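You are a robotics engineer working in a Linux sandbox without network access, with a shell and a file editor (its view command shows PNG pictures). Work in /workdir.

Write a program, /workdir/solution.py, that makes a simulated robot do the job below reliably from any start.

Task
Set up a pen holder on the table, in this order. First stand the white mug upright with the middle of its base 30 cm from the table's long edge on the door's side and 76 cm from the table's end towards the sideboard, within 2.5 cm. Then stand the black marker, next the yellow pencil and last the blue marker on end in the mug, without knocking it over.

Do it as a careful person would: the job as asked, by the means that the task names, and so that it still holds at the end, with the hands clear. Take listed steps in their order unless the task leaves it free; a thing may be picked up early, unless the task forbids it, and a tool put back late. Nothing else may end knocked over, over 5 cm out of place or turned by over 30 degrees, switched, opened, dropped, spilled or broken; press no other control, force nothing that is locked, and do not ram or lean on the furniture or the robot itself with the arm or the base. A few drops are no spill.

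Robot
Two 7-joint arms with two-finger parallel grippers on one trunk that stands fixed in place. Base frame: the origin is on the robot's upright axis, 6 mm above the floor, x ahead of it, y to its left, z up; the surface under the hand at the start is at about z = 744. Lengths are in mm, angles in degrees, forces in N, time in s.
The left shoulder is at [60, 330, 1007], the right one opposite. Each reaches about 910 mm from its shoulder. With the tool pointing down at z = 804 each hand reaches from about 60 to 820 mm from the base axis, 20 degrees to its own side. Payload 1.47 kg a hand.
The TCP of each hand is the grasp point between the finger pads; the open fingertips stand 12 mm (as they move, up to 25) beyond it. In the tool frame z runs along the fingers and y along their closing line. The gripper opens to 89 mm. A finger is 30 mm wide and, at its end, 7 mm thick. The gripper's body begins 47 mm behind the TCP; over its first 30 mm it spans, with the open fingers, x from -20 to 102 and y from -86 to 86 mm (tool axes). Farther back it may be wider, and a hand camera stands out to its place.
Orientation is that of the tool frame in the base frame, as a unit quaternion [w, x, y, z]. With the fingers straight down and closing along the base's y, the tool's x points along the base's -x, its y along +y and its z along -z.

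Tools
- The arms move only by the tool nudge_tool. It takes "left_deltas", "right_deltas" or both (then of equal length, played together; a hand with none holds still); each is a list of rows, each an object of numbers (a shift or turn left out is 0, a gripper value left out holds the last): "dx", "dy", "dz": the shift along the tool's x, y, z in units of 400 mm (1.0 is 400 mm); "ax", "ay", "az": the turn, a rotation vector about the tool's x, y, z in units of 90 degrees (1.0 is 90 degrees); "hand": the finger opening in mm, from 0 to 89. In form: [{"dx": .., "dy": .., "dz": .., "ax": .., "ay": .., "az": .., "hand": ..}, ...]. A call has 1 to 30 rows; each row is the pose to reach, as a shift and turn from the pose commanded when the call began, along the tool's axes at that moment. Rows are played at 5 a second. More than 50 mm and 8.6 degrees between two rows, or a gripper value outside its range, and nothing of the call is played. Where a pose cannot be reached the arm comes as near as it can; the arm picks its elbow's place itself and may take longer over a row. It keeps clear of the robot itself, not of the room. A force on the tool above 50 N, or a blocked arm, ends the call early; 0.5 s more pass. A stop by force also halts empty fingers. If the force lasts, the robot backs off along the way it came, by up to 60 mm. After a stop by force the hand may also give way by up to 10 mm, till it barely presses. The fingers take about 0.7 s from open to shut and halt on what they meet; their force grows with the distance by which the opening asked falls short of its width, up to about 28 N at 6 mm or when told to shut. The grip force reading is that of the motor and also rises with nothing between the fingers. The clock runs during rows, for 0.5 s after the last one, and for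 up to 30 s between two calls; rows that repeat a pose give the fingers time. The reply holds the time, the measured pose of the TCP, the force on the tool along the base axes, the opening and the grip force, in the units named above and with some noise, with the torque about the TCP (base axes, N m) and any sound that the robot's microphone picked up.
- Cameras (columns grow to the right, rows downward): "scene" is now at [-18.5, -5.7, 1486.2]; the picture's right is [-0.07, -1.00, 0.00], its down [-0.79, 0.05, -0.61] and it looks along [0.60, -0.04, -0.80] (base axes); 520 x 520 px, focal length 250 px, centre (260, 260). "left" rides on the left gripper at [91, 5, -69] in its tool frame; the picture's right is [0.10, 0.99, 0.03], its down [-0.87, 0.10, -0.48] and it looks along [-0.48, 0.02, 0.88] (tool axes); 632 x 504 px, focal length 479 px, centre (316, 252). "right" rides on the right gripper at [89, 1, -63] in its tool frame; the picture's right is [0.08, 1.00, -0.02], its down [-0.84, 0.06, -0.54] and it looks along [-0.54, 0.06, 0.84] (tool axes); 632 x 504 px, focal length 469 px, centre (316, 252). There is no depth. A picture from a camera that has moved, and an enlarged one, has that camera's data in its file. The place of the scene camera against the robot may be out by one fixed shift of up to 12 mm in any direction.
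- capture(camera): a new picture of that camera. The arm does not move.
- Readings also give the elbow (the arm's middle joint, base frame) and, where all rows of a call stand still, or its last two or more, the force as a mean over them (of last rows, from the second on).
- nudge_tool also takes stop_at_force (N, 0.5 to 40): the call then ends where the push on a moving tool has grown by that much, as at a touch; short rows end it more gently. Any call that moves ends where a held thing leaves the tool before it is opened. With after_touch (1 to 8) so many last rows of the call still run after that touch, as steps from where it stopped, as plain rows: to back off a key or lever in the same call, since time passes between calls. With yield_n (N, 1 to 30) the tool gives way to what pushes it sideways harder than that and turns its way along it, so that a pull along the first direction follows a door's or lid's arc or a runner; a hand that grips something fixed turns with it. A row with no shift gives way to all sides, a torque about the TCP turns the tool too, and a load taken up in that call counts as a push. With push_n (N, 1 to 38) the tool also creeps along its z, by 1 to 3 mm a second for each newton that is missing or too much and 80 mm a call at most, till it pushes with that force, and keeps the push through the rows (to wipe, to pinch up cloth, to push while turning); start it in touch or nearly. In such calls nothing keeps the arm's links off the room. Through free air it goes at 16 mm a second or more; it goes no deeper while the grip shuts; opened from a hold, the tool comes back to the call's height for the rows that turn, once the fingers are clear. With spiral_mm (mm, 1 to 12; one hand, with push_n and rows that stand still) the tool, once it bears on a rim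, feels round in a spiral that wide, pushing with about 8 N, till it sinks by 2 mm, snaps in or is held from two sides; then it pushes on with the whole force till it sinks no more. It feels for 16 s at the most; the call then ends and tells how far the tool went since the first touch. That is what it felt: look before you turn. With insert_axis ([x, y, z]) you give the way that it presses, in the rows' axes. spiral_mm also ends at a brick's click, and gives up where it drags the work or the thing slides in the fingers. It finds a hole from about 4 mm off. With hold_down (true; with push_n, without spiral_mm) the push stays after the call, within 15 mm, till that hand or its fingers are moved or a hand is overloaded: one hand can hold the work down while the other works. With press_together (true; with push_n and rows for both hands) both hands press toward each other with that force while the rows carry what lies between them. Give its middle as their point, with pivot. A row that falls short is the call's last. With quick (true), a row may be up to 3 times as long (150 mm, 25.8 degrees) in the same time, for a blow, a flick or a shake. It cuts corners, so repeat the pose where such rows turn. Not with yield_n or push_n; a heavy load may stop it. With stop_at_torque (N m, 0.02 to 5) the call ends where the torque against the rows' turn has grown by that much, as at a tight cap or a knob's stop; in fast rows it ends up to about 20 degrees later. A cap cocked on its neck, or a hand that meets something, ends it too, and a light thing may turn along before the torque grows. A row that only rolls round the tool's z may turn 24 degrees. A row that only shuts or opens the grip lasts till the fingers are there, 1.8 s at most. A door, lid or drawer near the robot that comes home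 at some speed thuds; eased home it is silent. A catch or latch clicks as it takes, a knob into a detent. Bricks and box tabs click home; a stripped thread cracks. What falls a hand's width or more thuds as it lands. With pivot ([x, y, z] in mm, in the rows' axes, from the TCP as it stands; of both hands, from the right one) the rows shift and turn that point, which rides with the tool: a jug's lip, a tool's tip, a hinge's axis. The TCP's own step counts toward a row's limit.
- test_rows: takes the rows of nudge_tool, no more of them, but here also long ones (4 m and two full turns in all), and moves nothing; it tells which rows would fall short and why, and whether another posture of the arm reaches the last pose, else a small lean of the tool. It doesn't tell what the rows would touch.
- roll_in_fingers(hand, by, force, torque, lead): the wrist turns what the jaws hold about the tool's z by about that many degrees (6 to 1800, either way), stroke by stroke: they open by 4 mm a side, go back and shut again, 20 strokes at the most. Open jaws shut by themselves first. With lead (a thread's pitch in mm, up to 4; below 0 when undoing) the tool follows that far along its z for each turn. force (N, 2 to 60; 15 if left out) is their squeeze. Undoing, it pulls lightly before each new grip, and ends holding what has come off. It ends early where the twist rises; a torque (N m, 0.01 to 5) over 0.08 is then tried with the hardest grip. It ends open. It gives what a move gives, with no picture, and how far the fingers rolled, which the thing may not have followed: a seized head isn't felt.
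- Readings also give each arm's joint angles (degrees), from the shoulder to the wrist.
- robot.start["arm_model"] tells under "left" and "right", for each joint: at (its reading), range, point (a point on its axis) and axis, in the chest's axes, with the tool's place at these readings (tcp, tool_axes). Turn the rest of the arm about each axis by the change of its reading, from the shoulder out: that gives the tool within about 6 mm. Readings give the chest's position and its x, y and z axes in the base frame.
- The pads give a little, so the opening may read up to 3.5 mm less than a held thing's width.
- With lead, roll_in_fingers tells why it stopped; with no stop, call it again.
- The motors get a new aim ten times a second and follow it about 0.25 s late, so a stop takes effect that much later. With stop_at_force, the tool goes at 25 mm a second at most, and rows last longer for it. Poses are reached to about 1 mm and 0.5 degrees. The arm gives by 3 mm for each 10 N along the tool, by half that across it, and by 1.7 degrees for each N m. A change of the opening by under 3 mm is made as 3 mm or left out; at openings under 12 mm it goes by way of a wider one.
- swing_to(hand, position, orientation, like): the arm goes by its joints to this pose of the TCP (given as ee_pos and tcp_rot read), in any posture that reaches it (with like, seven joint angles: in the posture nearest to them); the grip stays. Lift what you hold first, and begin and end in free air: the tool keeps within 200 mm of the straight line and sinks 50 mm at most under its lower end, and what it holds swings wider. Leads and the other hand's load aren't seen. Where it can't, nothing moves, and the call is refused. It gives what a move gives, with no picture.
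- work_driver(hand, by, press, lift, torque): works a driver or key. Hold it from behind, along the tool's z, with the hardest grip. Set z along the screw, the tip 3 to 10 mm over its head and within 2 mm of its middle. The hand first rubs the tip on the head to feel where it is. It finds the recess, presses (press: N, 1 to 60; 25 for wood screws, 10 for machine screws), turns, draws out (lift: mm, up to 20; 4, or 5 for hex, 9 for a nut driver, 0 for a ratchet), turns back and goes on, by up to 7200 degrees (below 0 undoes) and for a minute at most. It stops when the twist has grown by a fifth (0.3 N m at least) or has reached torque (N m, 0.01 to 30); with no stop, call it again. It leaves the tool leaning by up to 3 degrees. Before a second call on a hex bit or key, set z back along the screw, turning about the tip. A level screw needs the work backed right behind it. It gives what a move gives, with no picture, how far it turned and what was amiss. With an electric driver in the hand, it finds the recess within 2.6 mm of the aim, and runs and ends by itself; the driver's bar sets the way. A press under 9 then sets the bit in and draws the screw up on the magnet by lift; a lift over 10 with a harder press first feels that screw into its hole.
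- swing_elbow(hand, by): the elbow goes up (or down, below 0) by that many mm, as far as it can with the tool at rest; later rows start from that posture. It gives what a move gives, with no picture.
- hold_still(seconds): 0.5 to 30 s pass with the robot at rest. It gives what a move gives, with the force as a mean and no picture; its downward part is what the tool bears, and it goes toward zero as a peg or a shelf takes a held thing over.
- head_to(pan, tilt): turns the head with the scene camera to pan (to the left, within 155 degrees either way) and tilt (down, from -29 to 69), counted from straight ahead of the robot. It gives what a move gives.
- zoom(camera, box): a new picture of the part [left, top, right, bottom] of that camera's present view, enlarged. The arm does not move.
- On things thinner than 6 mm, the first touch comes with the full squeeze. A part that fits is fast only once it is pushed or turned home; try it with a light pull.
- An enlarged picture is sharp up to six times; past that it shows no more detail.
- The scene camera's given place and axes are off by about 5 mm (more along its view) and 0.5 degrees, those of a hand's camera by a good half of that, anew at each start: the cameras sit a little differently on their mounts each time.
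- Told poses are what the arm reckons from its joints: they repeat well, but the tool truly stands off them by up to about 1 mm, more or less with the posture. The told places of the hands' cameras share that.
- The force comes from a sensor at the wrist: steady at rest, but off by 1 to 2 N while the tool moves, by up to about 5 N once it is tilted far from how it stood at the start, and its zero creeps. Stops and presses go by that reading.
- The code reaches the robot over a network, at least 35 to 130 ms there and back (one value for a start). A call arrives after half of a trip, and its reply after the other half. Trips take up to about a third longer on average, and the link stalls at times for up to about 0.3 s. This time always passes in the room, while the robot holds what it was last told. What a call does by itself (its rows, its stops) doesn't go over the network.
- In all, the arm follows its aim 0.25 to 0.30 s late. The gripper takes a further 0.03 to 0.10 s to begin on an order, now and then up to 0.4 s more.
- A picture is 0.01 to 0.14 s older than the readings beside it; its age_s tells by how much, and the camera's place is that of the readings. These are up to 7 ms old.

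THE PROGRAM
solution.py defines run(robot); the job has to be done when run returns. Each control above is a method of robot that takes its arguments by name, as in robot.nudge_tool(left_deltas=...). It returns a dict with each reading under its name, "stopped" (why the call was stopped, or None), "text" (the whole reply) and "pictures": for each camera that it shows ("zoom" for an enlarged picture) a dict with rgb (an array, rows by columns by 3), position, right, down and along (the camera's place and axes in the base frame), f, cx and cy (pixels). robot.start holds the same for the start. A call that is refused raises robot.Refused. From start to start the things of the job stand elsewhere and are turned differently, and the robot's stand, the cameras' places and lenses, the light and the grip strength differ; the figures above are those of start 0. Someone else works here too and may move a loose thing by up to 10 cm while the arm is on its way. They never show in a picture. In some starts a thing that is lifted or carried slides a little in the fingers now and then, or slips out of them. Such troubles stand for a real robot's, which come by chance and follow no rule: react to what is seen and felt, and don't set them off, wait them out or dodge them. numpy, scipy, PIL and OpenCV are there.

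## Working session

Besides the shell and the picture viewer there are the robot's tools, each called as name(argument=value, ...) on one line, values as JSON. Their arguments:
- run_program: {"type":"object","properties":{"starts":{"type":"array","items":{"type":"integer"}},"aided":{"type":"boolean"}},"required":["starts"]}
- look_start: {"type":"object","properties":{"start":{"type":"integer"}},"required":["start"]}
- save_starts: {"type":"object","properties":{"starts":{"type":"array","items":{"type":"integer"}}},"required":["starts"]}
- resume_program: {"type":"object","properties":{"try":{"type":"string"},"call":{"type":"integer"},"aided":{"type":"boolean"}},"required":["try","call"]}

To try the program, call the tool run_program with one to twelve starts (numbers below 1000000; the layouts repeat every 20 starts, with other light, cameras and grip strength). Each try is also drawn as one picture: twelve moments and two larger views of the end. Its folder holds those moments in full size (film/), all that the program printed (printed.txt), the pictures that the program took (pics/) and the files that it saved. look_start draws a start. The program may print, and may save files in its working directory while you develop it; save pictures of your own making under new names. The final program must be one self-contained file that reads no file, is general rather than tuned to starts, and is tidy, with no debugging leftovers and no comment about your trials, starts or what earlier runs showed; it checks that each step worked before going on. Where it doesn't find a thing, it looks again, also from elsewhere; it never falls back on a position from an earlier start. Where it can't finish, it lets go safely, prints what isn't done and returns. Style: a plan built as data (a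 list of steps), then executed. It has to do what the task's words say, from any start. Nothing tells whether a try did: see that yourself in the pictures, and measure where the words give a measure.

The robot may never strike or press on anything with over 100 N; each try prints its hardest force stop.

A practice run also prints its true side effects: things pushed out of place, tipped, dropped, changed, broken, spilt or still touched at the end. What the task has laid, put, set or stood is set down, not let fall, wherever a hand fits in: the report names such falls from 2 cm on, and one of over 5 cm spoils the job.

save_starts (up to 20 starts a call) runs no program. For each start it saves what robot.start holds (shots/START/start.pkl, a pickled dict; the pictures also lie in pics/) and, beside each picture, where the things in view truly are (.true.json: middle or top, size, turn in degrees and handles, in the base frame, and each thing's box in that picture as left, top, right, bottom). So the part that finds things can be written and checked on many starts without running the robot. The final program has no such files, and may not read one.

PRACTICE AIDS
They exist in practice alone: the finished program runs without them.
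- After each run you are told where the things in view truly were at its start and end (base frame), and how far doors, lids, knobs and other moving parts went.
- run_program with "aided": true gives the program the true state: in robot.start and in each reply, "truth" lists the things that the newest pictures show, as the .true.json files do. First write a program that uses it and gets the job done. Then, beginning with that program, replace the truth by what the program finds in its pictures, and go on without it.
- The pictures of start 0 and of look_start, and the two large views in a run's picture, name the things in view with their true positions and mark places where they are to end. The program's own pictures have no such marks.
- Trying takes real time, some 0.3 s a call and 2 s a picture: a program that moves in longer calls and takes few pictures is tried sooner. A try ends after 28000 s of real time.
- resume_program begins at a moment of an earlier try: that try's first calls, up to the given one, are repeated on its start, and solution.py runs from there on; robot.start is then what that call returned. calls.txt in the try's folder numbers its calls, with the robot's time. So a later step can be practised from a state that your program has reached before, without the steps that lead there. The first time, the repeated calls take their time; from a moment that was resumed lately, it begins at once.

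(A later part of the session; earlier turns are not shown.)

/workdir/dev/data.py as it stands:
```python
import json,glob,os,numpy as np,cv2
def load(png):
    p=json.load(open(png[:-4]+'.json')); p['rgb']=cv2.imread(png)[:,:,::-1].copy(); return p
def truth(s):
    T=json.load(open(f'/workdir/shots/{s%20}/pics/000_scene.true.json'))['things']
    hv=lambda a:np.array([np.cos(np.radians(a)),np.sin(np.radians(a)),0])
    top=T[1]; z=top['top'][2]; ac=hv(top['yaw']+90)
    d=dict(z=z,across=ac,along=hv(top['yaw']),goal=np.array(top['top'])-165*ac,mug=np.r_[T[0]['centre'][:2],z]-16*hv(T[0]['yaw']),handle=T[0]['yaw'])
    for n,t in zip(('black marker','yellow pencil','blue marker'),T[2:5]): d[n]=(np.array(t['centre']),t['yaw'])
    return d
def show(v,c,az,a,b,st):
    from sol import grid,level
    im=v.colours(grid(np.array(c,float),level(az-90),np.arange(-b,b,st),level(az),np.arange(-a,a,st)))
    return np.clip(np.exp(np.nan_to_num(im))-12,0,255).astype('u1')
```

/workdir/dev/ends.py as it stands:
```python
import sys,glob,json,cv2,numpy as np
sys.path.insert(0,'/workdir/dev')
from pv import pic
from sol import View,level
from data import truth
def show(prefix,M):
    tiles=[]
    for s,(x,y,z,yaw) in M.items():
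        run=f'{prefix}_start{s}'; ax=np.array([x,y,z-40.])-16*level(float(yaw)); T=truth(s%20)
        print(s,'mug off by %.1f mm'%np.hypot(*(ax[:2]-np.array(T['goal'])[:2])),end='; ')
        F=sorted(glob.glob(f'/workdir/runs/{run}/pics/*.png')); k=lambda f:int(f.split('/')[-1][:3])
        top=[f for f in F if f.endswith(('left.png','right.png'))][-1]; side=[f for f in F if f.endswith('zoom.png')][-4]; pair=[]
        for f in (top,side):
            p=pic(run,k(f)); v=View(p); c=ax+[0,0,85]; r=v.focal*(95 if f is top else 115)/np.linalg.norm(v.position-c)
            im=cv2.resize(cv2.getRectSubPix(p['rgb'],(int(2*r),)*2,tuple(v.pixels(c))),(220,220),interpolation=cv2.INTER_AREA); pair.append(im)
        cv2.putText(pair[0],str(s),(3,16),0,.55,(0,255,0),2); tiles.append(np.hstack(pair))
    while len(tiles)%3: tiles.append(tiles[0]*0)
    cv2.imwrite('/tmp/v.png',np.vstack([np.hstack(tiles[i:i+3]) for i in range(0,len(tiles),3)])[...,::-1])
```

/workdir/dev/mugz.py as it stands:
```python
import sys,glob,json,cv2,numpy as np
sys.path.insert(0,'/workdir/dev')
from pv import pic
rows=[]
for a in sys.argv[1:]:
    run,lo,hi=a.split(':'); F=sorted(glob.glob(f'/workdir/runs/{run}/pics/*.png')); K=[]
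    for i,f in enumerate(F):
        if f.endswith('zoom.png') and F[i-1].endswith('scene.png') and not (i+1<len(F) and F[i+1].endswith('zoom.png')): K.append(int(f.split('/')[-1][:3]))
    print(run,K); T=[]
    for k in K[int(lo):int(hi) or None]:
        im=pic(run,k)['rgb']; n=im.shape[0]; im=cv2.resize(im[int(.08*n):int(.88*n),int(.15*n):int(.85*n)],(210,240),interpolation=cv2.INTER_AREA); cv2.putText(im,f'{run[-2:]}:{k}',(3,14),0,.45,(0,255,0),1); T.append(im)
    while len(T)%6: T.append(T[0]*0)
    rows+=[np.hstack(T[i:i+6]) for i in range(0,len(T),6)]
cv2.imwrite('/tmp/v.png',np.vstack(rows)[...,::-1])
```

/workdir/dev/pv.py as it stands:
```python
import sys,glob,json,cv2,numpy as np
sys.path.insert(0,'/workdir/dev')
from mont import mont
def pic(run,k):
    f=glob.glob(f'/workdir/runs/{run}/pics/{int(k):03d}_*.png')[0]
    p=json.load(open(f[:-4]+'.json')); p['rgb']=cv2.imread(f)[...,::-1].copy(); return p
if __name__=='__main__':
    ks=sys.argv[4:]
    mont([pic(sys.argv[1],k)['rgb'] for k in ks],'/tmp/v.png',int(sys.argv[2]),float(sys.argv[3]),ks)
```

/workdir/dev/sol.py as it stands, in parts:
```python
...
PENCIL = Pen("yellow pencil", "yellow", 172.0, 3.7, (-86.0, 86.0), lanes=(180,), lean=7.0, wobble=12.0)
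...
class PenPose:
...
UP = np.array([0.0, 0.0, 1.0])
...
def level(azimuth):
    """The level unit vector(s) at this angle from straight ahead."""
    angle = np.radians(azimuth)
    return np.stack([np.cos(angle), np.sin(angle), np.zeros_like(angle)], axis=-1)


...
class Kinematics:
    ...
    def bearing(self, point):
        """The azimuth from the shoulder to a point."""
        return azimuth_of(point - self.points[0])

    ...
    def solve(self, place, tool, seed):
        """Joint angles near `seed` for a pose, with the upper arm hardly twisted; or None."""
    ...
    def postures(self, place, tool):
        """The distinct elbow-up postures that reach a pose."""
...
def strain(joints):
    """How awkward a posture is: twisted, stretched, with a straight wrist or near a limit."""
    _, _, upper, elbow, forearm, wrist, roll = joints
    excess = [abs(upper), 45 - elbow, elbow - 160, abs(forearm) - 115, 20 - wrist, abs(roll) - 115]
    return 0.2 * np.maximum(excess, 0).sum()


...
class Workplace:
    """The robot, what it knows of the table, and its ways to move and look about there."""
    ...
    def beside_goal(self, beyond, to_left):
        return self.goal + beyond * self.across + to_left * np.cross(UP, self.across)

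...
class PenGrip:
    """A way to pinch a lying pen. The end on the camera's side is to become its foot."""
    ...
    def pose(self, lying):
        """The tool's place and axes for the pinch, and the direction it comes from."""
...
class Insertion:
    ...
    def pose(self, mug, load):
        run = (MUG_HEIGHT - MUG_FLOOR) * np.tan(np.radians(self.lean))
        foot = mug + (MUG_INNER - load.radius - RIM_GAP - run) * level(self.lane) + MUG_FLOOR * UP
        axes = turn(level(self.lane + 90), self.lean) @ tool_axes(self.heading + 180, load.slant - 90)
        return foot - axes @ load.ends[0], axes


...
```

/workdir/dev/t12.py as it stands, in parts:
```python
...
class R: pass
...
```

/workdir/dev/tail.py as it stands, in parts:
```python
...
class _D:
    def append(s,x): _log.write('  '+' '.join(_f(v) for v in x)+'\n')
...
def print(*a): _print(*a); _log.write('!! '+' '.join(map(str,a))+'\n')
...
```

run_program(starts=[70,71,72,73,74,75,76,77,78,79])

```text
start 70: the program ran to its end; ended at 349 s after 226 calls; force stops 0; side effects: none; picture: runs/029_start70/film.png
truly, at the start (base frame, mm): enamel mug middle [612.0, -185.0, 793.0], turned -13.0 degrees; table top top [868.0, 129.0, 754.0], turned -84.0 degrees; marker pen middle [530.0, 190.0, 763.0], turned 138.0 degrees; pencil middle [505.0, 343.0, 757.0], turned -41.0 degrees; marker pen middle [578.0, 70.0, 763.0], turned 36.0 degrees; ruler middle [538.0, -450.0, 755.0], turned -89.0 degrees
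truly, at the end (base frame, mm): enamel mug middle [718.0, 108.0, 793.0], turned -16.0 degrees; table top top [868.0, 129.0, 754.0], turned -84.0 degrees; marker pen middle [726.0, 98.0, 825.0], turned -32.0 degrees; pencil middle [668.0, 109.0, 843.0], turned 176.0 degrees; marker pen middle [706.0, 140.0, 825.0], turned -91.0 degrees; ruler middle [538.0, -450.0, 755.0], turned -89.0 degrees
truly, parts that move: dial turns from 0 (shut) to 355 (open) degrees: 0 at the start, 0 to 0 on the way, 0 at the end; lighter trigger slides from 0 (shut) to 8 (open) mm: -0 at the start, -0 to -0 on the way, -0 at the end; lighter gas slide slides from 0 (shut) to 12 (open) mm: 0.1 at the start, 0.1 to 0.1 on the way, 0.1 at the end; red strip turns from 0 (shut) to -41 (open) degrees: -0.2 at the start, -0.2 to -0.2 on the way, -0.2 at the end; red strip turns from 0 (shut) to -41 (open) degrees: 0.2 at the start, 0.2 to 0.2 on the way, 0.2 at the end; red strip turns from 0 (shut) to -41 (open) degrees: -0.2 at the start, -0.2 to -0.2 on the way, -0.2 at the end; red strip turns from 0 (shut) to -41 (open) degrees: -0.2 at the start, -0.2 to -0.2 on the way, -0.2 at the end; B-marked fuel tab turns from 0 (shut) to 100 (open) degrees: 0 at the start, 0 to 0 on the way, 0 at the end
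Setback: the black marker is not to be seen under the hand.
The pen holder is set up.

start 71: the program ran to its end; ended at 350 s after 214 calls; force stops 0; side effects: none; picture: runs/029_start71/film.png
truly, at the start (base frame, mm): enamel mug middle [430.0, -326.0, 787.0], turned 11.0 degrees; table top top [806.0, -128.0, 747.0], turned -97.0 degrees; marker pen middle [472.0, 52.0, 756.0], turned -95.0 degrees; pencil middle [502.0, 208.0, 751.0], turned -24.0 degrees; marker pen middle [487.0, -131.0, 756.0], turned 102.0 degrees; lighter gas slide middle [594.0, -447.0, 770.0], slid to 0.1 (shut 0.0, open 12.0); lighter trigger middle [576.0, -446.0, 757.0], slid to -0.0 (shut 0.0, open 8.0); long gas lighter middle [570.0, -465.0, 758.0], turned -111.0 degrees
truly, at the end (base frame, mm): enamel mug middle [657.0, -108.0, 787.0], turned 3.0 degrees; table top top [806.0, -128.0, 747.0], turned -97.0 degrees; marker pen middle [672.0, -108.0, 819.0], turned 2.0 degrees; pencil middle [647.0, -133.0, 816.0], turned 82.0 degrees; marker pen middle [613.0, -108.0, 819.0], turned 178.0 degrees; ruler middle [405.0, -636.0, 749.0], turned -74.0 degrees; lid middle [605.0, -809.0, 957.0], turned -87.0 degrees; snuffer cup middle [587.0, -706.0, 794.0], turned -97.0 degrees; water bottle middle [605.0, -809.0, 854.0], turned -87.0 degrees; lighter trigger middle [576.0, -446.0, 757.0], slid to -0.0 (shut 0.0, open 8.0)
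truly, parts that move: lighter gas slide slides from 0 (shut) to 12 (open) mm: 0.1 at the start, 0.1 to 0.1 on the way, 0.1 at the end; lighter trigger slides from 0 (shut) to 8 (open) mm: -0 at the start, -0 to -0 on the way, -0 at the end; kitchen scale tare button slides from 0 (shut) to 2 (open) mm: -0 at the start, -0 to -0 on the way, -0 at the end; dial turns from 0 (shut) to 355 (open) degrees: 0 at the start, 0 to 0 on the way, 0 at the end; red strip turns from 0 (shut) to -41 (open) degrees: -0.2 at the start, -0.2 to -0.2 on the way, -0.2 at the end; red strip turns from 0 (shut) to -41 (open) degrees: -0.3 at the start, -0.3 to -0.3 on the way, -0.3 at the end; red strip turns from 0 (shut) to -41 (open) degrees: 0.2 at the start, 0.2 to 0.2 on the way, 0.2 at the end; red strip turns from 0 (shut) to -41 (open) degrees: -0.2 at the start, -0.2 to -0.2 on the way, -0.2 at the end
The pen holder is set up.

start 72: the program ran to its end; ended at 341 s after 231 calls; force stops 0; side effects: none; picture: runs/029_start72/film.png
truly, at the start (base frame, mm): enamel mug middle [686.0, -159.0, 786.0], turned -12.0 degrees; table top top [871.0, 39.0, 746.0], turned -90.0 degrees; marker pen middle [511.0, 387.0, 755.0], turned 21.0 degrees; pencil middle [497.0, 232.0, 750.0], turned -35.0 degrees; marker pen middle [452.0, -53.0, 755.0], turned -90.0 degrees; sanding block middle [732.0, 452.0, 761.0], turned -77.0 degrees
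truly, at the end (base frame, mm): enamel mug middle [723.0, 35.0, 786.0], turned -16.0 degrees; table top top [871.0, 39.0, 746.0], turned -90.0 degrees; marker pen middle [738.0, 37.0, 818.0], turned 4.0 degrees; pencil middle [673.0, 39.0, 836.0], turned -179.0 degrees; marker pen middle [706.0, 28.0, 806.0], turned -110.0 degrees; ruler middle [550.0, -416.0, 748.0], turned -105.0 degrees
truly, parts that move: dial turns from 0 (shut) to 355 (open) degrees: 0 at the start, 0 to 0 on the way, 0 at the end; lighter trigger slides from 0 (shut) to 8 (open) mm: -0 at the start, -0 to -0 on the way, -0 at the end; lighter gas slide slides from 0 (shut) to 12 (open) mm: 0.1 at the start, 0.1 to 0.1 on the way, 0.1 at the end; red strip turns from 0 (shut) to -41 (open) degrees: -0.2 at the start, -0.2 to -0.2 on the way, -0.2 at the end; red strip turns from 0 (shut) to -41 (open) degrees: -0.2 at the start, -0.2 to -0.2 on the way, -0.2 at the end; red strip turns from 0 (shut) to -41 (open) degrees: -0.2 at the start, -0.2 to -0.2 on the way, -0.2 at the end; B-marked fuel tab turns from 0 (shut) to 100 (open) degrees: 0 at the start, 0 to 0 on the way, 0 at the end; red strip turns from 0 (shut) to -41 (open) degrees: -0.3 at the start, -0.3 to -0.3 on the way, -0.3 at the end
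Setback: the black marker is not to be seen under the hand.
The pen holder is set up.

start 73: the program ran to its end; ended at 382 s after 241 calls; force stops 0; side effects: none; picture: runs/029_start73/film.png
truly, at the start (base frame, mm): enamel mug middle [482.0, -287.0, 783.0], turned 22.0 degrees; table top top [787.0, 36.0, 743.0], turned -84.0 degrees; marker pen middle [491.0, 204.0, 752.0], turned 163.0 degrees; pencil middle [363.0, 377.0, 747.0], turned -117.0 degrees; marker pen middle [611.0, -170.0, 752.0], turned -50.0 degrees
truly, at the end (base frame, mm): enamel mug middle [638.0, 23.0, 783.0], turned 15.0 degrees; marker pen middle [648.0, 35.0, 815.0], turned 28.0 degrees; pencil middle [588.0, 20.0, 832.0], turned 178.0 degrees; marker pen middle [621.0, -9.0, 815.0], turned 91.0 degrees; ruler middle [487.0, -559.0, 745.0], turned -103.0 degrees; safety goggles middle [572.0, 657.0, 782.0], turned -69.0 degrees; sanding block middle [568.0, 494.0, 758.0], turned -18.0 degrees
truly, parts that move: dial turns from 0 (shut) to 355 (open) degrees: 0 at the start, 0 to 0 on the way, 0 at the end; kitchen scale tare button slides from 0 (shut) to 2 (open) mm: -0 at the start, -0 to -0 on the way, -0 at the end; lighter trigger slides from 0 (shut) to 8 (open) mm: -0 at the start, -0 to -0 on the way, -0 at the end; lighter gas slide slides from 0 (shut) to 12 (open) mm: 0.1 at the start, 0.1 to 0.1 on the way, 0.1 at the end; red strip turns from 0 (shut) to -40 (open) degrees: -0 at the start, -0 to -0 on the way, -0 at the end; B-marked fuel tab turns from 0 (shut) to 100 (open) degrees: 0 at the start, 0 to 0 on the way, 0 at the end; red strip turns from 0 (shut) to -41 (open) degrees: -0.3 at the start, -0.3 to -0.3 on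 the way, -0.3 at the end; red strip turns from 0 (shut) to -41 (open) degrees: -0.2 at the start, -0.2 to -0.2 on the way, -0.2 at the end
Setback: the mug has slipped out of the fingers.
The pen holder is set up.

start 74: the program ran to its end; ended at 347 s after 229 calls; force stops 0; side effects: none; picture: runs/029_start74/film.png
truly, at the start (base frame, mm): enamel mug middle [558.0, -279.0, 793.0], turned 9.0 degrees; table top top [868.0, -19.0, 753.0], turned -89.0 degrees; marker pen middle [778.0, 145.0, 762.0], turned 36.0 degrees; pencil middle [513.0, 150.0, 756.0], turned -95.0 degrees; marker pen middle [449.0, -237.0, 762.0], turned 105.0 degrees
truly, at the end (base frame, mm): enamel mug middle [722.0, -21.0, 793.0], turned 6.0 degrees; marker pen middle [736.0, -24.0, 824.0], turned -177.0 degrees; pencil middle [671.0, -24.0, 842.0], turned 0.0 degrees; marker pen middle [694.0, -47.0, 824.0], turned -121.0 degrees; ruler middle [570.0, -537.0, 754.0], turned -67.0 degrees
truly, parts that move: lighter trigger slides from 0 (shut) to 8 (open) mm: -0 at the start, -0 to -0 on the way, -0 at the end; lighter gas slide slides from 0 (shut) to 12 (open) mm: 0.1 at the start, 0.1 to 0.1 on the way, 0.1 at the end; dial turns from 0 (shut) to 355 (open) degrees: 0 at the start, 0 to 0 on the way, 0 at the end; red strip turns from 0 (shut) to -41 (open) degrees: 1.1 at the start, 1.1 to 1.1 on the way, 1.1 at the end; B-marked fuel tab turns from 0 (shut) to 100 (open) degrees: 0 at the start, 0 to 0 on the way, 0 at the end; red strip turns from 0 (shut) to -41 (open) degrees: 1.1 at the start, 1.1 to 1.1 on the way, 1.1 at the end; red strip turns from 0 (shut) to -41 (open) degrees: 0.7 at the start, 0.7 to 0.7 on the way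, 0.7 at the end; red strip turns from 0 (shut) to -41 (open) degrees: 0.5 at the start, 0.5 to 0.5 on the way, 0.5 at the end
Setback: the mug is no longer where it was seen.
The pen holder is set up.

start 75: the program ran to its end; ended at 432 s after 265 calls; force stops 0; side effects: none; picture: runs/029_start75/film.png
truly, at the start (base frame, mm): enamel mug middle [474.0, -317.0, 784.0], turned -10.0 degrees; table top top [828.0, -72.0, 744.0], turned -96.0 degrees; marker pen middle [518.0, 275.0, 753.0], turned 77.0 degrees; pencil middle [707.0, 64.0, 748.0], turned -3.0 degrees; marker pen middle [427.0, 59.0, 753.0], turned 80.0 degrees
truly, at the end (base frame, mm): enamel mug middle [680.0, -58.0, 784.0], turned -8.0 degrees; marker pen middle [692.0, -59.0, 816.0], turned 15.0 degrees; pencil middle [631.0, -58.0, 834.0], turned -1.0 degrees; marker pen middle [666.0, -29.0, 815.0], turned 89.0 degrees; ruler middle [445.0, -537.0, 746.0], turned -96.0 degrees; lid middle [640.0, -757.0, 954.0], turned -86.0 degrees; snuffer cup middle [620.0, -655.0, 791.0], turned -96.0 degrees; lighter trigger middle [574.0, -445.0, 754.0], slid to -0.0 (shut 0.0, open 8.0)
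truly, parts that move: lighter trigger slides from 0 (shut) to 8 (open) mm: -0 at the start, -0 to -0 on the way, -0 at the end; lighter gas slide slides from 0 (shut) to 12 (open) mm: 0.1 at the start, 0.1 to 0.1 on the way, 0.1 at the end; dial turns from 0 (shut) to 355 (open) degrees: 0 at the start, 0 to 0 on the way, 0 at the end; red strip turns from 0 (shut) to -41 (open) degrees: -0.3 at the start, -0.3 to -0.3 on the way, -0.3 at the end; red strip turns from 0 (shut) to -41 (open) degrees: -0.2 at the start, -0.2 to -0.2 on the way, -0.2 at the end; red strip turns from 0 (shut) to -41 (open) degrees: -0.2 at the start, -0.2 to -0.2 on the way, -0.2 at the end; red strip turns from 0 (shut) to -41 (open) degrees: -0.2 at the start, -0.2 to -0.2 on the way, -0.2 at the end; red strip turns from 0 (shut) to -41 (open) degrees: 0.2 at the start, 0.2 to 0.2 on the way, 0.2 at the end
Setback: the blue marker has slipped out of the fingers.
Setback: the blue marker has slipped out of the fingers.
The pen holder is set up.

start 76: the program ran to its end; ended at 627 s after 406 calls; force stops 0; side effects: none; picture: runs/029_start76/film.png
truly, at the start (base frame, mm): enamel mug middle [442.0, -286.0, 782.0], turned -18.0 degrees; table top top [831.0, -47.0, 742.0], turned -93.0 degrees; marker pen middle [742.0, 89.0, 751.0], turned -102.0 degrees; pencil middle [444.0, 351.0, 746.0], turned 49.0 degrees; marker pen middle [521.0, -62.0, 751.0], turned 74.0 degrees
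truly, at the end (base frame, mm): enamel mug middle [681.0, -43.0, 782.0], turned -22.0 degrees; marker pen middle [696.0, -38.0, 813.0], turned -176.0 degrees; pencil middle [632.0, -39.0, 831.0], turned 180.0 degrees; marker pen middle [654.0, -15.0, 814.0], turned 111.0 degrees; ruler middle [454.0, -527.0, 743.0], turned -119.0 degrees; lid middle [673.0, -739.0, 952.0], turned -83.0 degrees; safety goggles middle [672.0, 608.0, 780.0], turned -83.0 degrees
truly, parts that move: lighter trigger slides from 0 (shut) to 8 (open) mm: -0 at the start, -0 to -0 on the way, -0 at the end; lighter gas slide slides from 0 (shut) to 12 (open) mm: 0.1 at the start, 0.1 to 0.1 on the way, 0.1 at the end; dial turns from 0 (shut) to 355 (open) degrees: 0 at the start, 0 to 0 on the way, 0 at the end; red strip turns from 0 (shut) to -41 (open) degrees: -0.2 at the start, -0.2 to -0.2 on the way, -0.2 at the end; red strip turns from 0 (shut) to -41 (open) degrees: -0.2 at the start, -0.2 to -0.2 on the way, -0.2 at the end; red strip turns from 0 (shut) to -41 (open) degrees: -0.2 at the start, -0.2 to -0.2 on the way, -0.2 at the end; red strip turns from 0 (shut) to -41 (open) degrees: 0.2 at the start, 0.2 to 0.2 on the way, 0.2 at the end; red strip turns from 0 (shut) to -41 (open) degrees: -0.2 at the start, -0.2 to -0.2 on the way, -0.2 at the end
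Setback: the black marker is not to be seen under the hand.
Setback: the black marker has slipped out of the fingers.
Setback: the black marker has slipped out of the fingers.
Setback: the black marker has slipped out of the fingers.
Setback: the blue marker has shifted in the fingers.
The pen holder is set up.

start 77: the program ran to its end; ended at 351 s after 211 calls; force stops 0; side effects: none; picture: runs/029_start77/film.png
truly, at the start (base frame, mm): enamel mug middle [386.0, -103.0, 798.0], turned 11.0 degrees; table top top [793.0, 45.0, 758.0], turned -89.0 degrees; marker pen middle [422.0, 336.0, 767.0], turned -150.0 degrees; pencil middle [386.0, 90.0, 762.0], turned -37.0 degrees; marker pen middle [598.0, -110.0, 767.0], turned 163.0 degrees; pliers middle [674.0, 343.0, 766.0], turned 37.0 degrees
truly, at the end (base frame, mm): enamel mug middle [651.0, 38.0, 798.0], turned -14.0 degrees; table top top [793.0, 45.0, 758.0], turned -89.0 degrees; marker pen middle [663.0, 38.0, 830.0], turned 18.0 degrees; pencil middle [601.0, 42.0, 848.0], turned -180.0 degrees; marker pen middle [623.0, 67.0, 829.0], turned 111.0 degrees; ruler middle [466.0, -508.0, 760.0], turned -54.0 degrees; lid middle [685.0, -657.0, 968.0], turned -79.0 degrees; safety goggles middle [632.0, 683.0, 794.0], turned -74.0 degrees
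truly, parts that move: lighter trigger slides from 0 (shut) to 8 (open) mm: -0 at the start, -0 to -0 on the way, -0 at the end; lighter gas slide slides from 0 (shut) to 12 (open) mm: 0.1 at the start, 0.1 to 0.1 on the way, 0.1 at the end; dial turns from 0 (shut) to 355 (open) degrees: 0 at the start, 0 to 0 on the way, 0 at the end; red strip turns from 0 (shut) to -41 (open) degrees: -0.3 at the start, -0.3 to -0.2 on the way, -0.2 at the end; red strip turns from 0 (shut) to -41 (open) degrees: -0.2 at the start, -0.2 to -0.2 on the way, -0.2 at the end; red strip turns from 0 (shut) to -41 (open) degrees: -0.2 at the start, -0.2 to -0.2 on the way, -0.2 at the end; red strip turns from 0 (shut) to -41 (open) degrees: -0.2 at the start, -0.2 to -0.2 on the way, -0.2 at the end; B-marked fuel tab turns from 0 (shut) to 100 (open) degrees: 0 at the start, 0 to 0 on the way, 0 at the end
The pen holder is set up.

start 78: the program ran to its end; ended at 331 s after 214 calls; force stops 0; side effects: none; picture: runs/029_start78/film.png
truly, at the start (base frame, mm): enamel mug middle [545.0, -175.0, 781.0], turned 19.0 degrees; table top top [857.0, 68.0, 741.0], turned -86.0 degrees; marker pen middle [501.0, 180.0, 750.0], turned -11.0 degrees; pencil middle [644.0, 281.0, 745.0], turned 24.0 degrees; marker pen middle [472.0, 15.0, 750.0], turned -120.0 degrees
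truly, at the end (base frame, mm): enamel mug middle [707.0, 63.0, 781.0], turned 19.0 degrees; table top top [857.0, 68.0, 741.0], turned -86.0 degrees; marker pen middle [715.0, 72.0, 813.0], turned -151.0 degrees; pencil middle [657.0, 56.0, 830.0], turned -3.0 degrees; marker pen middle [695.0, 30.0, 812.0], turned -90.0 degrees; safety goggles middle [608.0, 665.0, 778.0], turned -103.0 degrees; ruler middle [544.0, -497.0, 742.0], turned -75.0 degrees
truly, parts that move: dial turns from 0 (shut) to 355 (open) degrees: 0 at the start, 0 to 0 on the way, 0 at the end; lighter trigger slides from 0 (shut) to 8 (open) mm: -0 at the start, -0 to -0 on the way, -0 at the end; lighter gas slide slides from 0 (shut) to 12 (open) mm: 0.1 at the start, 0.1 to 0.1 on the way, 0.1 at the end; red strip turns from 0 (shut) to -41 (open) degrees: -0.2 at the start, -0.2 to -0.2 on the way, -0.2 at the end; red strip turns from 0 (shut) to -41 (open) degrees: -0.3 at the start, -0.3 to -0.3 on the way, -0.3 at the end; red strip turns from 0 (shut) to -41 (open) degrees: -0.2 at the start, -0.2 to -0.2 on the way, -0.2 at the end; B-marked fuel tab turns from 0 (shut) to 100 (open) degrees: 0 at the start, 0 to 0 on the way, 0 at the end; red strip turns from 0 (shut) to -41 (open) degrees: 0.1 at the start, 0.1 to 0.1 on the way, 0.1 at the end
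The pen holder is set up.

start 79: the program ran to its end; ended at 406 s after 264 calls; force stops 0; side effects: none; picture: runs/029_start79/film.png
truly, at the start (base frame, mm): enamel mug middle [420.0, -232.0, 787.0], turned -14.0 degrees; table top top [802.0, -91.0, 747.0], turned -97.0 degrees; marker pen middle [541.0, 286.0, 756.0], turned 60.0 degrees; pencil middle [643.0, 130.0, 751.0], turned 11.0 degrees; marker pen middle [483.0, -144.0, 756.0], turned -12.0 degrees; long gas lighter middle [561.0, -466.0, 758.0], turned -81.0 degrees; lighter gas slide middle [573.0, -437.0, 770.0], slid to 0.1 (shut 0.0, open 12.0); dial middle [755.0, -258.0, 795.0], turned to 0.0 degrees (shut 0.0, open 355.0); lighter trigger middle [557.0, -446.0, 757.0], slid to -0.0 (shut 0.0, open 8.0); kitchen timer middle [755.0, -258.0, 764.0], turned -102.0 degrees
truly, at the end (base frame, mm): enamel mug middle [661.0, -72.0, 787.0], turned -14.0 degrees; table top top [802.0, -91.0, 747.0], turned -97.0 degrees; marker pen middle [673.0, -72.0, 819.0], turned 18.0 degrees; pencil middle [624.0, -76.0, 815.0], turned 28.0 degrees; marker pen middle [645.0, -97.0, 819.0], turned 89.0 degrees; ruler middle [379.0, -553.0, 748.0], turned -75.0 degrees; lid middle [602.0, -773.0, 957.0], turned -87.0 degrees; snuffer cup middle [584.0, -670.0, 795.0], turned -97.0 degrees; water bottle middle [602.0, -773.0, 853.0], turned -87.0 degrees; lighter trigger middle [557.0, -446.0, 757.0], slid to -0.0 (shut 0.0, open 8.0); lighter gas slide middle [573.0, -437.0, 770.0], slid to 0.1 (shut 0.0, open 12.0)
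truly, parts that move: lighter gas slide slides from 0 (shut) to 12 (open) mm: 0.1 at the start, 0.1 to 0.1 on the way, 0.1 at the end; dial turns from 0 (shut) to 355 (open) degrees: 0 at the start, 0 to 0 on the way, 0 at the end; lighter trigger slides from 0 (shut) to 8 (open) mm: -0 at the start, -0 to -0 on the way, -0 at the end; red strip turns from 0 (shut) to -41 (open) degrees: -0.2 at the start, -0.2 to -0.2 on the way, -0.2 at the end; red strip turns from 0 (shut) to -41 (open) degrees: -0.2 at the start, -0.2 to -0.2 on the way, -0.2 at the end; red strip turns from 0 (shut) to -41 (open) degrees: -0.2 at the start, -0.2 to -0.2 on the way, -0.2 at the end; red strip turns from 0 (shut) to -41 (open) degrees: -0.2 at the start, -0.2 to -0.2 on the way, -0.2 at the end; red strip turns from 0 (shut) to -41 (open) degrees: 0.2 at the start, 0.2 to 0.2 on the way, 0.2 at the end
Setback: the mug does not hang free.
The pen holder is set up.
```

```bash
cd /workdir && python - <<'E'
import sys; sys.path.insert(0,'dev')
from ends import show
show('029',{70:(718,108,793,-16),71:(657,-108,787,3),72:(723,35,786,-16),73:(638,23,783,15),74:(722,-21,793,6),75:(680,-58,784,-8),76:(681,-43,782,-22),77:(651,38,798,-14),78:(707,63,781,19),79:(661,-72,787,-14)})
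E
```

```text
70 mug off by 1.4 mm; 71 mug off by 1.5 mm; 72 mug off by 1.7 mm; 73 mug off by 0.4 mm; 74 mug off by 3.2 mm; 75 mug off by 1.1 mm; 76 mug off by 1.4 mm; 77 mug off by 7.5 mm; 78 mug off by 1.4 mm; 79 mug off by 7.8 mm; 
```

View /tmp/v.png

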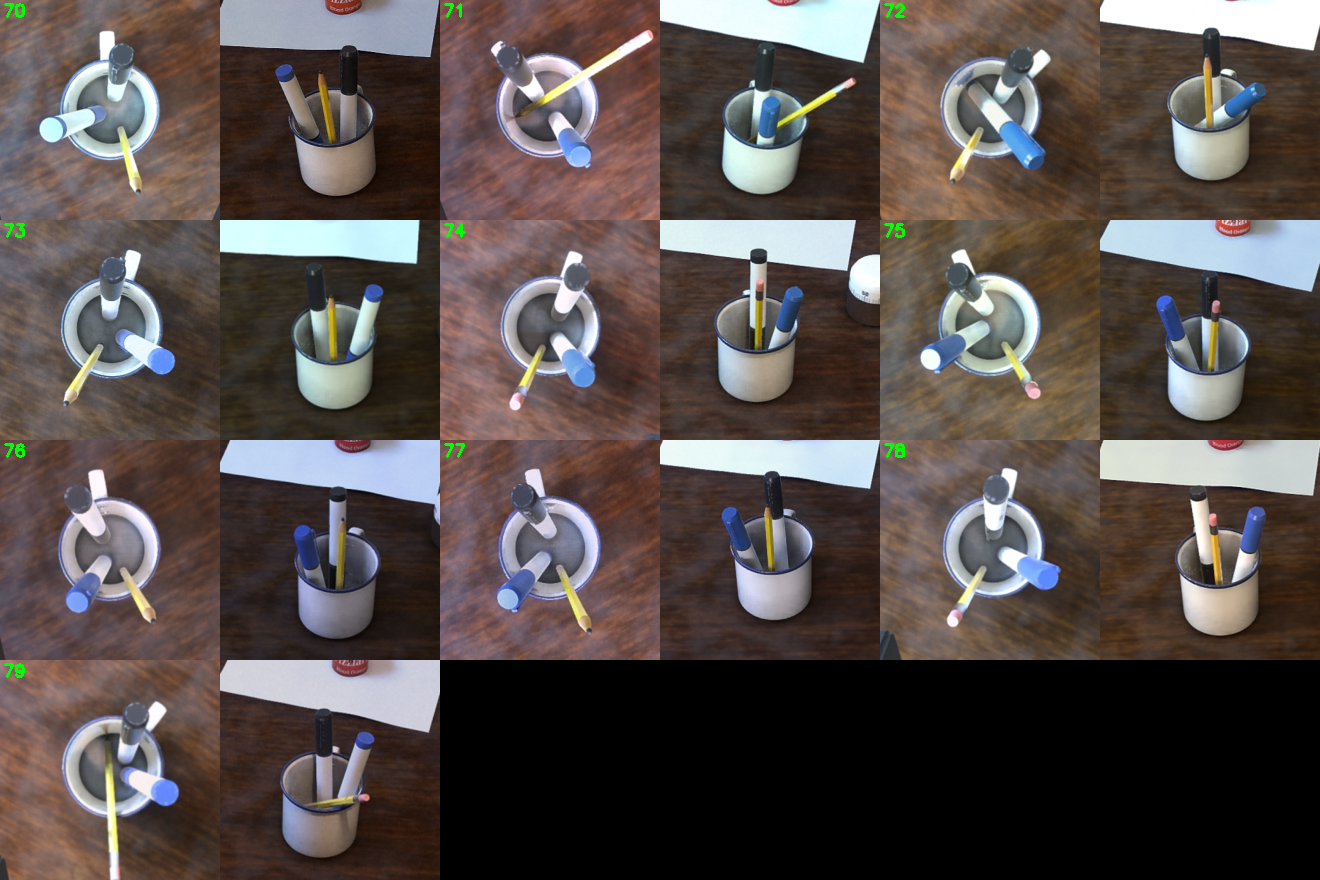

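```bash
cd /workdir && python dev/mugz.py 029_start71:-6:0 029_start72:-6:0 029_start79:-6:0; cat runs/02[34]_*/printed.txt runs/019*/printed.txt runs/02[01]*/printed.txt | cut -c1-420
```

```text
029_start71 [64, 99, 129, 135, 147, 177, 182, 196, 224, 229, 243]
029_start72 [66, 99, 121, 150, 156, 169, 195, 200, 213, 240, 245, 258]
029_start79 [66, 100, 132, 163, 191, 196, 210, 234, 239, 252, 278, 283, 295]
Setback: the yellow pencil is not to be seen under the hand.
yellow pencil head down -90 180 10:2,-0 12:-16,-13 SLID [-33.   0.  89.] [-17.  13.  67.]
Setback: the yellow pencil is not to be seen under the hand.
yellow pencil tail down -90 180 10:3,0 12:-11,-12 SLID [-32.   4.  89.] [-20.  15.  68.]
Setback: the mug is no longer where it was seen.
yellow pencil head down 90 180 10:0,0 12:2,0 10:1,-0 12:-11,-2 SLID [-33.   2.  89.] [-22.   3.  67.]
yellow pencil head down -90 180 7:5,-4 8.5:-16,-20 SLID [-31.   2.  90.] [-12.  19.  68.]
yellow pencil tail down 90 180 7:2,0 8.5:2,0 7:1,-0 8.5:3,0 7:3,0 8.5:4,-4 7:2,-1 8.5:2,-1 7:1,-1 8.5:3,0 7:4,-0 8.5:4,-0 7:4,0 8.5:5,1 7:4,0 8.5:4,-0 7:4,-0 8.5:5,-0 7:7,0 8.5:6,1 7:5,-0 8.5:7,1 7:6,-0 8.5:5,-0 7:5,-1 8.5:6,-1 7:6,1 8.5:6,-1 7:6,-1 8.5:7,0 7:6,1 8.5:7,2 7:8,1 8.5:8,1 7:8,-0 8.5:8,-1
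yellow pencil head down -90 180 7:3,-2 8.5:-23,-25 SLID [-31.  -9.  89.] [-12.  19.  67.]
Traceback (most recent call last):
  File "solution.py", line 1644, in run
    tell('held'); lane=120
    ~~~~^^^^^^^^
  File "solution.py", line 1643, in tell
    print(tag,r['time'],hand.opening,(hand.place-tell.ax).round(1).tolist(),r['left_contact_force'],[((np.array(t['centre'])-tell.ax).round().tolist(),t['yaw'],t['tilt']) for t in T if t['name']=='marker pen'][-1:])
              ~^^^^^^^^
KeyError: 'time'
held 404.4 20.0 [-13.8, 49.9, 110.6] [0.0, -3.6, -3.2] [([-12.0, 19.0, 71.0], 108.0, 102)]
open1 406.1 23.6 [-13.8, 49.9, 110.6] [0.0, -3.7, -3.1] [([-6.0, 11.0, 60.0], 104.0, 128)]
open2 407.6 38.8 [-17.0, 49.8, 110.9] [0.0, -3.5, -3.4] [([-6.0, 11.0, 60.0], 104.0, 128)]
back 410.0 38.8 [-17.9, 95.3, 130.6] [0.1, -3.7, -3.3] [([-6.0, 11.0, 60.0], 104.0, 128)]
up 412.4 38.8 [-18.9, 115.5, 210.2] [0.1, -3.7, -3.5] [([-6.0, 11.0, 60.0], 104.0, 128)]
wait 423.2 38.8 [-19.0, 115.5, 210.2] [0.1, -3.6, -3.5] [([-6.0, 11.0, 60.0], 104.0, 128)]
held 404.4 20.0 [-13.8, 49.9, 110.6] [0.0, -3.7, -3.1] [([-12.0, 19.0, 71.0], 108.0, 102)]
shift 405.9 20.0 [-15.3, 52.1, 110.8] [-0.1, -3.7, -3.1] [([-13.0, 21.0, 71.0], 108.0, 102)]
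open1 407.5 23.6 [-15.3, 52.1, 110.8] [0.0, -3.7, -3.4] [([-14.0, 25.0, 70.0], 107.0, 106)]
open2 409.0 38.8 [-18.2, 52.1, 110.8] [0.1, -3.8, -3.4] [([-14.0, 25.0, 70.0], 107.0, 106)]
back 411.4 38.8 [-20.0, 97.6, 131.0] [0.0, -3.8, -3.3] [([-14.0, 25.0, 70.0], 107.0, 106)]
up 413.1 38.8 [-20.5, 118.1, 210.6] [0.0, -3.7, -3.5] [([-14.0, 25.0, 70.0], 107.0, 106)]
wait 423.9 38.8 [-20.4, 117.8, 210.6] [0.0, -3.8, -3.4] [([-14.0, 25.0, 70.0], 107.0, 106)]
```

View /tmp/v.png

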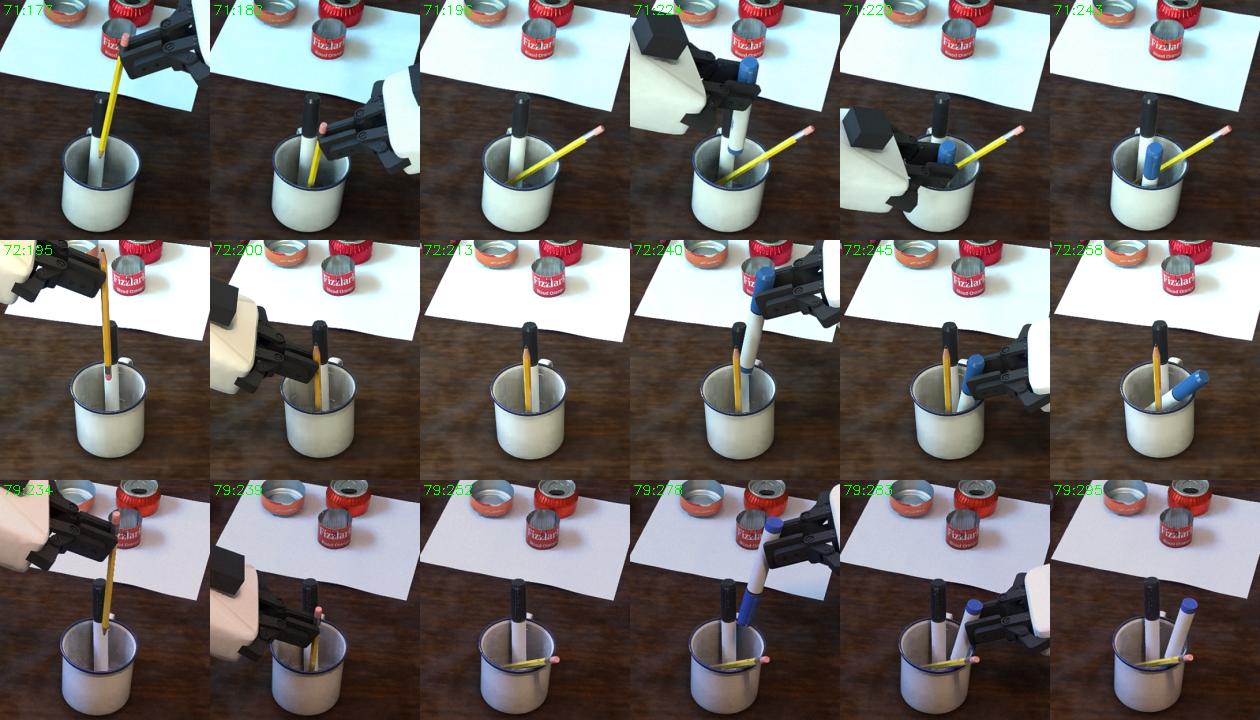

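```bash
cd /workdir && cat > dev/t34.py <<'E'
import sys,pickle,time,numpy as np
sys.path.insert(0,'/workdir/dev')
import sol
from sol import *
from data import truth
from t12 import R,put
for s in (11,12):
    rb=R(); rb.start=pickle.load(open(f'/workdir/shots/{s}/start.pkl','rb')); T=truth(s)
    w=Workplace(rb); w.table_z=T['z']; w.across=T['across']; w.goal=T['goal']
    print('heading          ',' '.join(f'{a:4}' for a in range(-180,180,20)))
    for side in (1,-1):
        spot=w.beside_goal(-150,170*side)
        for h in w.hands:
          for slant in (27,15,3):
            row=[]
            for a in range(-180,180,20):
                g=PenGrip(PENCIL,h,True,22. if slant>3 else 86.,slant,0); p,ax,b=g.pose(PenPose(spot+3.7*UP,level(float(a)))); best=None
                for q in h.arm.postures(p,ax):
                    ab=h.arm.solve(p+100*b,ax,q)
                    if ab is not None: best=min(best if best is not None else 99,max(strain(q),strain(ab)))
                row.append('   -' if best is None else f'{best:4.0f}')
            print(f'{spot[0]:3.0f},{spot[1]:4.0f} {h.name[0]}{h.arm.bearing(spot):4.0f} {slant:2}',' '.join(row))
E
python dev/t34.py
```

```text
heading           -180 -160 -140 -120 -100  -80  -60  -40  -20    0   20   40   60   80  100  120  140  160
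514,  79 l -29 27    9    7    5    3    1    0    1    4    4    1    0    1    3    5    7    9   13   14
514,  79 l -29 15    9    6    3    1    0    0    1    2    2    1    0    0    0    3    6    9   13   14
514,  79 l -29  3    8    4    0    0    0    0    0    0    0    0    0    0    0    0    3    7   12   14
514,  79 r  42 27    -    -    -    -    -    -    2    0    0    0    2    5    2    0    0    0    2    6
514,  79 r  42 15    8    -    -    -   10    4    1    0    0    0    0    1    0    0    0    0    1    3
514,  79 r  42  3    5    9   16   10    6    2    0    0    0    0    0    0    0    0    0    0    0    1
473,-258 l -55 27    -    -    -    0    0    0    3    2    0    0    0    -    -    -    -    -    -    -
473,-258 l -55 15    -    -    -    0    0    0    0    0    0    0    0    -    -    -    -    -    -    -
473,-258 l -55  3    -    -    -    -    -    -    -    2    -    -    -    -    -    -    -    -    -    -
473,-258 r  10 27   15   15   10    8    6    4    3    2    2   10   10    2    2    3    4    6    8   10
473,-258 r  10 15   15   15    9    7    4    2    0    0    2    4    4    2    0    0    2    4    7    9
473,-258 r  10  3   16   15    7    4    0    0    0    0    0    0    0    0    0    0    0    0    4    7
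heading           -180 -160 -140 -120 -100  -80  -60  -40  -20    0   20   40   60   80  100  120  140  160
556, 209 l -14 27   12    9    6    4    3    1    0    2    4    3    1    0    2    3    5    7   10   15
556, 209 l -14 15   12    8    6    3    0    0    0    1    3    2    1    0    0    1    4    7    9   15
556, 209 l -14  3   10    7    3    0    0    0    0    0    0    0    0    0    0    0    0    4    8   16
556, 209 r  47 27    -    -    -    -    -    -    -    -    0    0    0    2    2    0    0    0    -    -
556, 209 r  47 15    -    -    -    -    -    -    -    -    0    0    0    0    0    0    0    0    -    -
556, 209 r  47  3    -    -    -    -    -    -    -    -    -    -    -    -    -    -    -    -    -    -
556,-131 l -43 27    -    -    -    0    0    0    2    4    1    0    0    0    -    -    -    -    -    -
556,-131 l -43 15    -    -    0    0    0    0    0    0    0    0    0    0    3    -    -    -    -    -
556,-131 l -43  3    5    1    0    0    0    0    0    0    0    0    0    0    0    2    6   10   16    9
556,-131 r  22 27   11    -   12    8    6    4    2    0    0    2    5    3    0    0    2    3    5    8
556,-131 r  22 15   10   17   10    8    5    2    0    0    0    1    2    2    0    0    0    1    4    7
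556,-131 r  22  3    9   18   10    6    2    0    0    0    0    0    0    0    0    0    0    0    1    5
```

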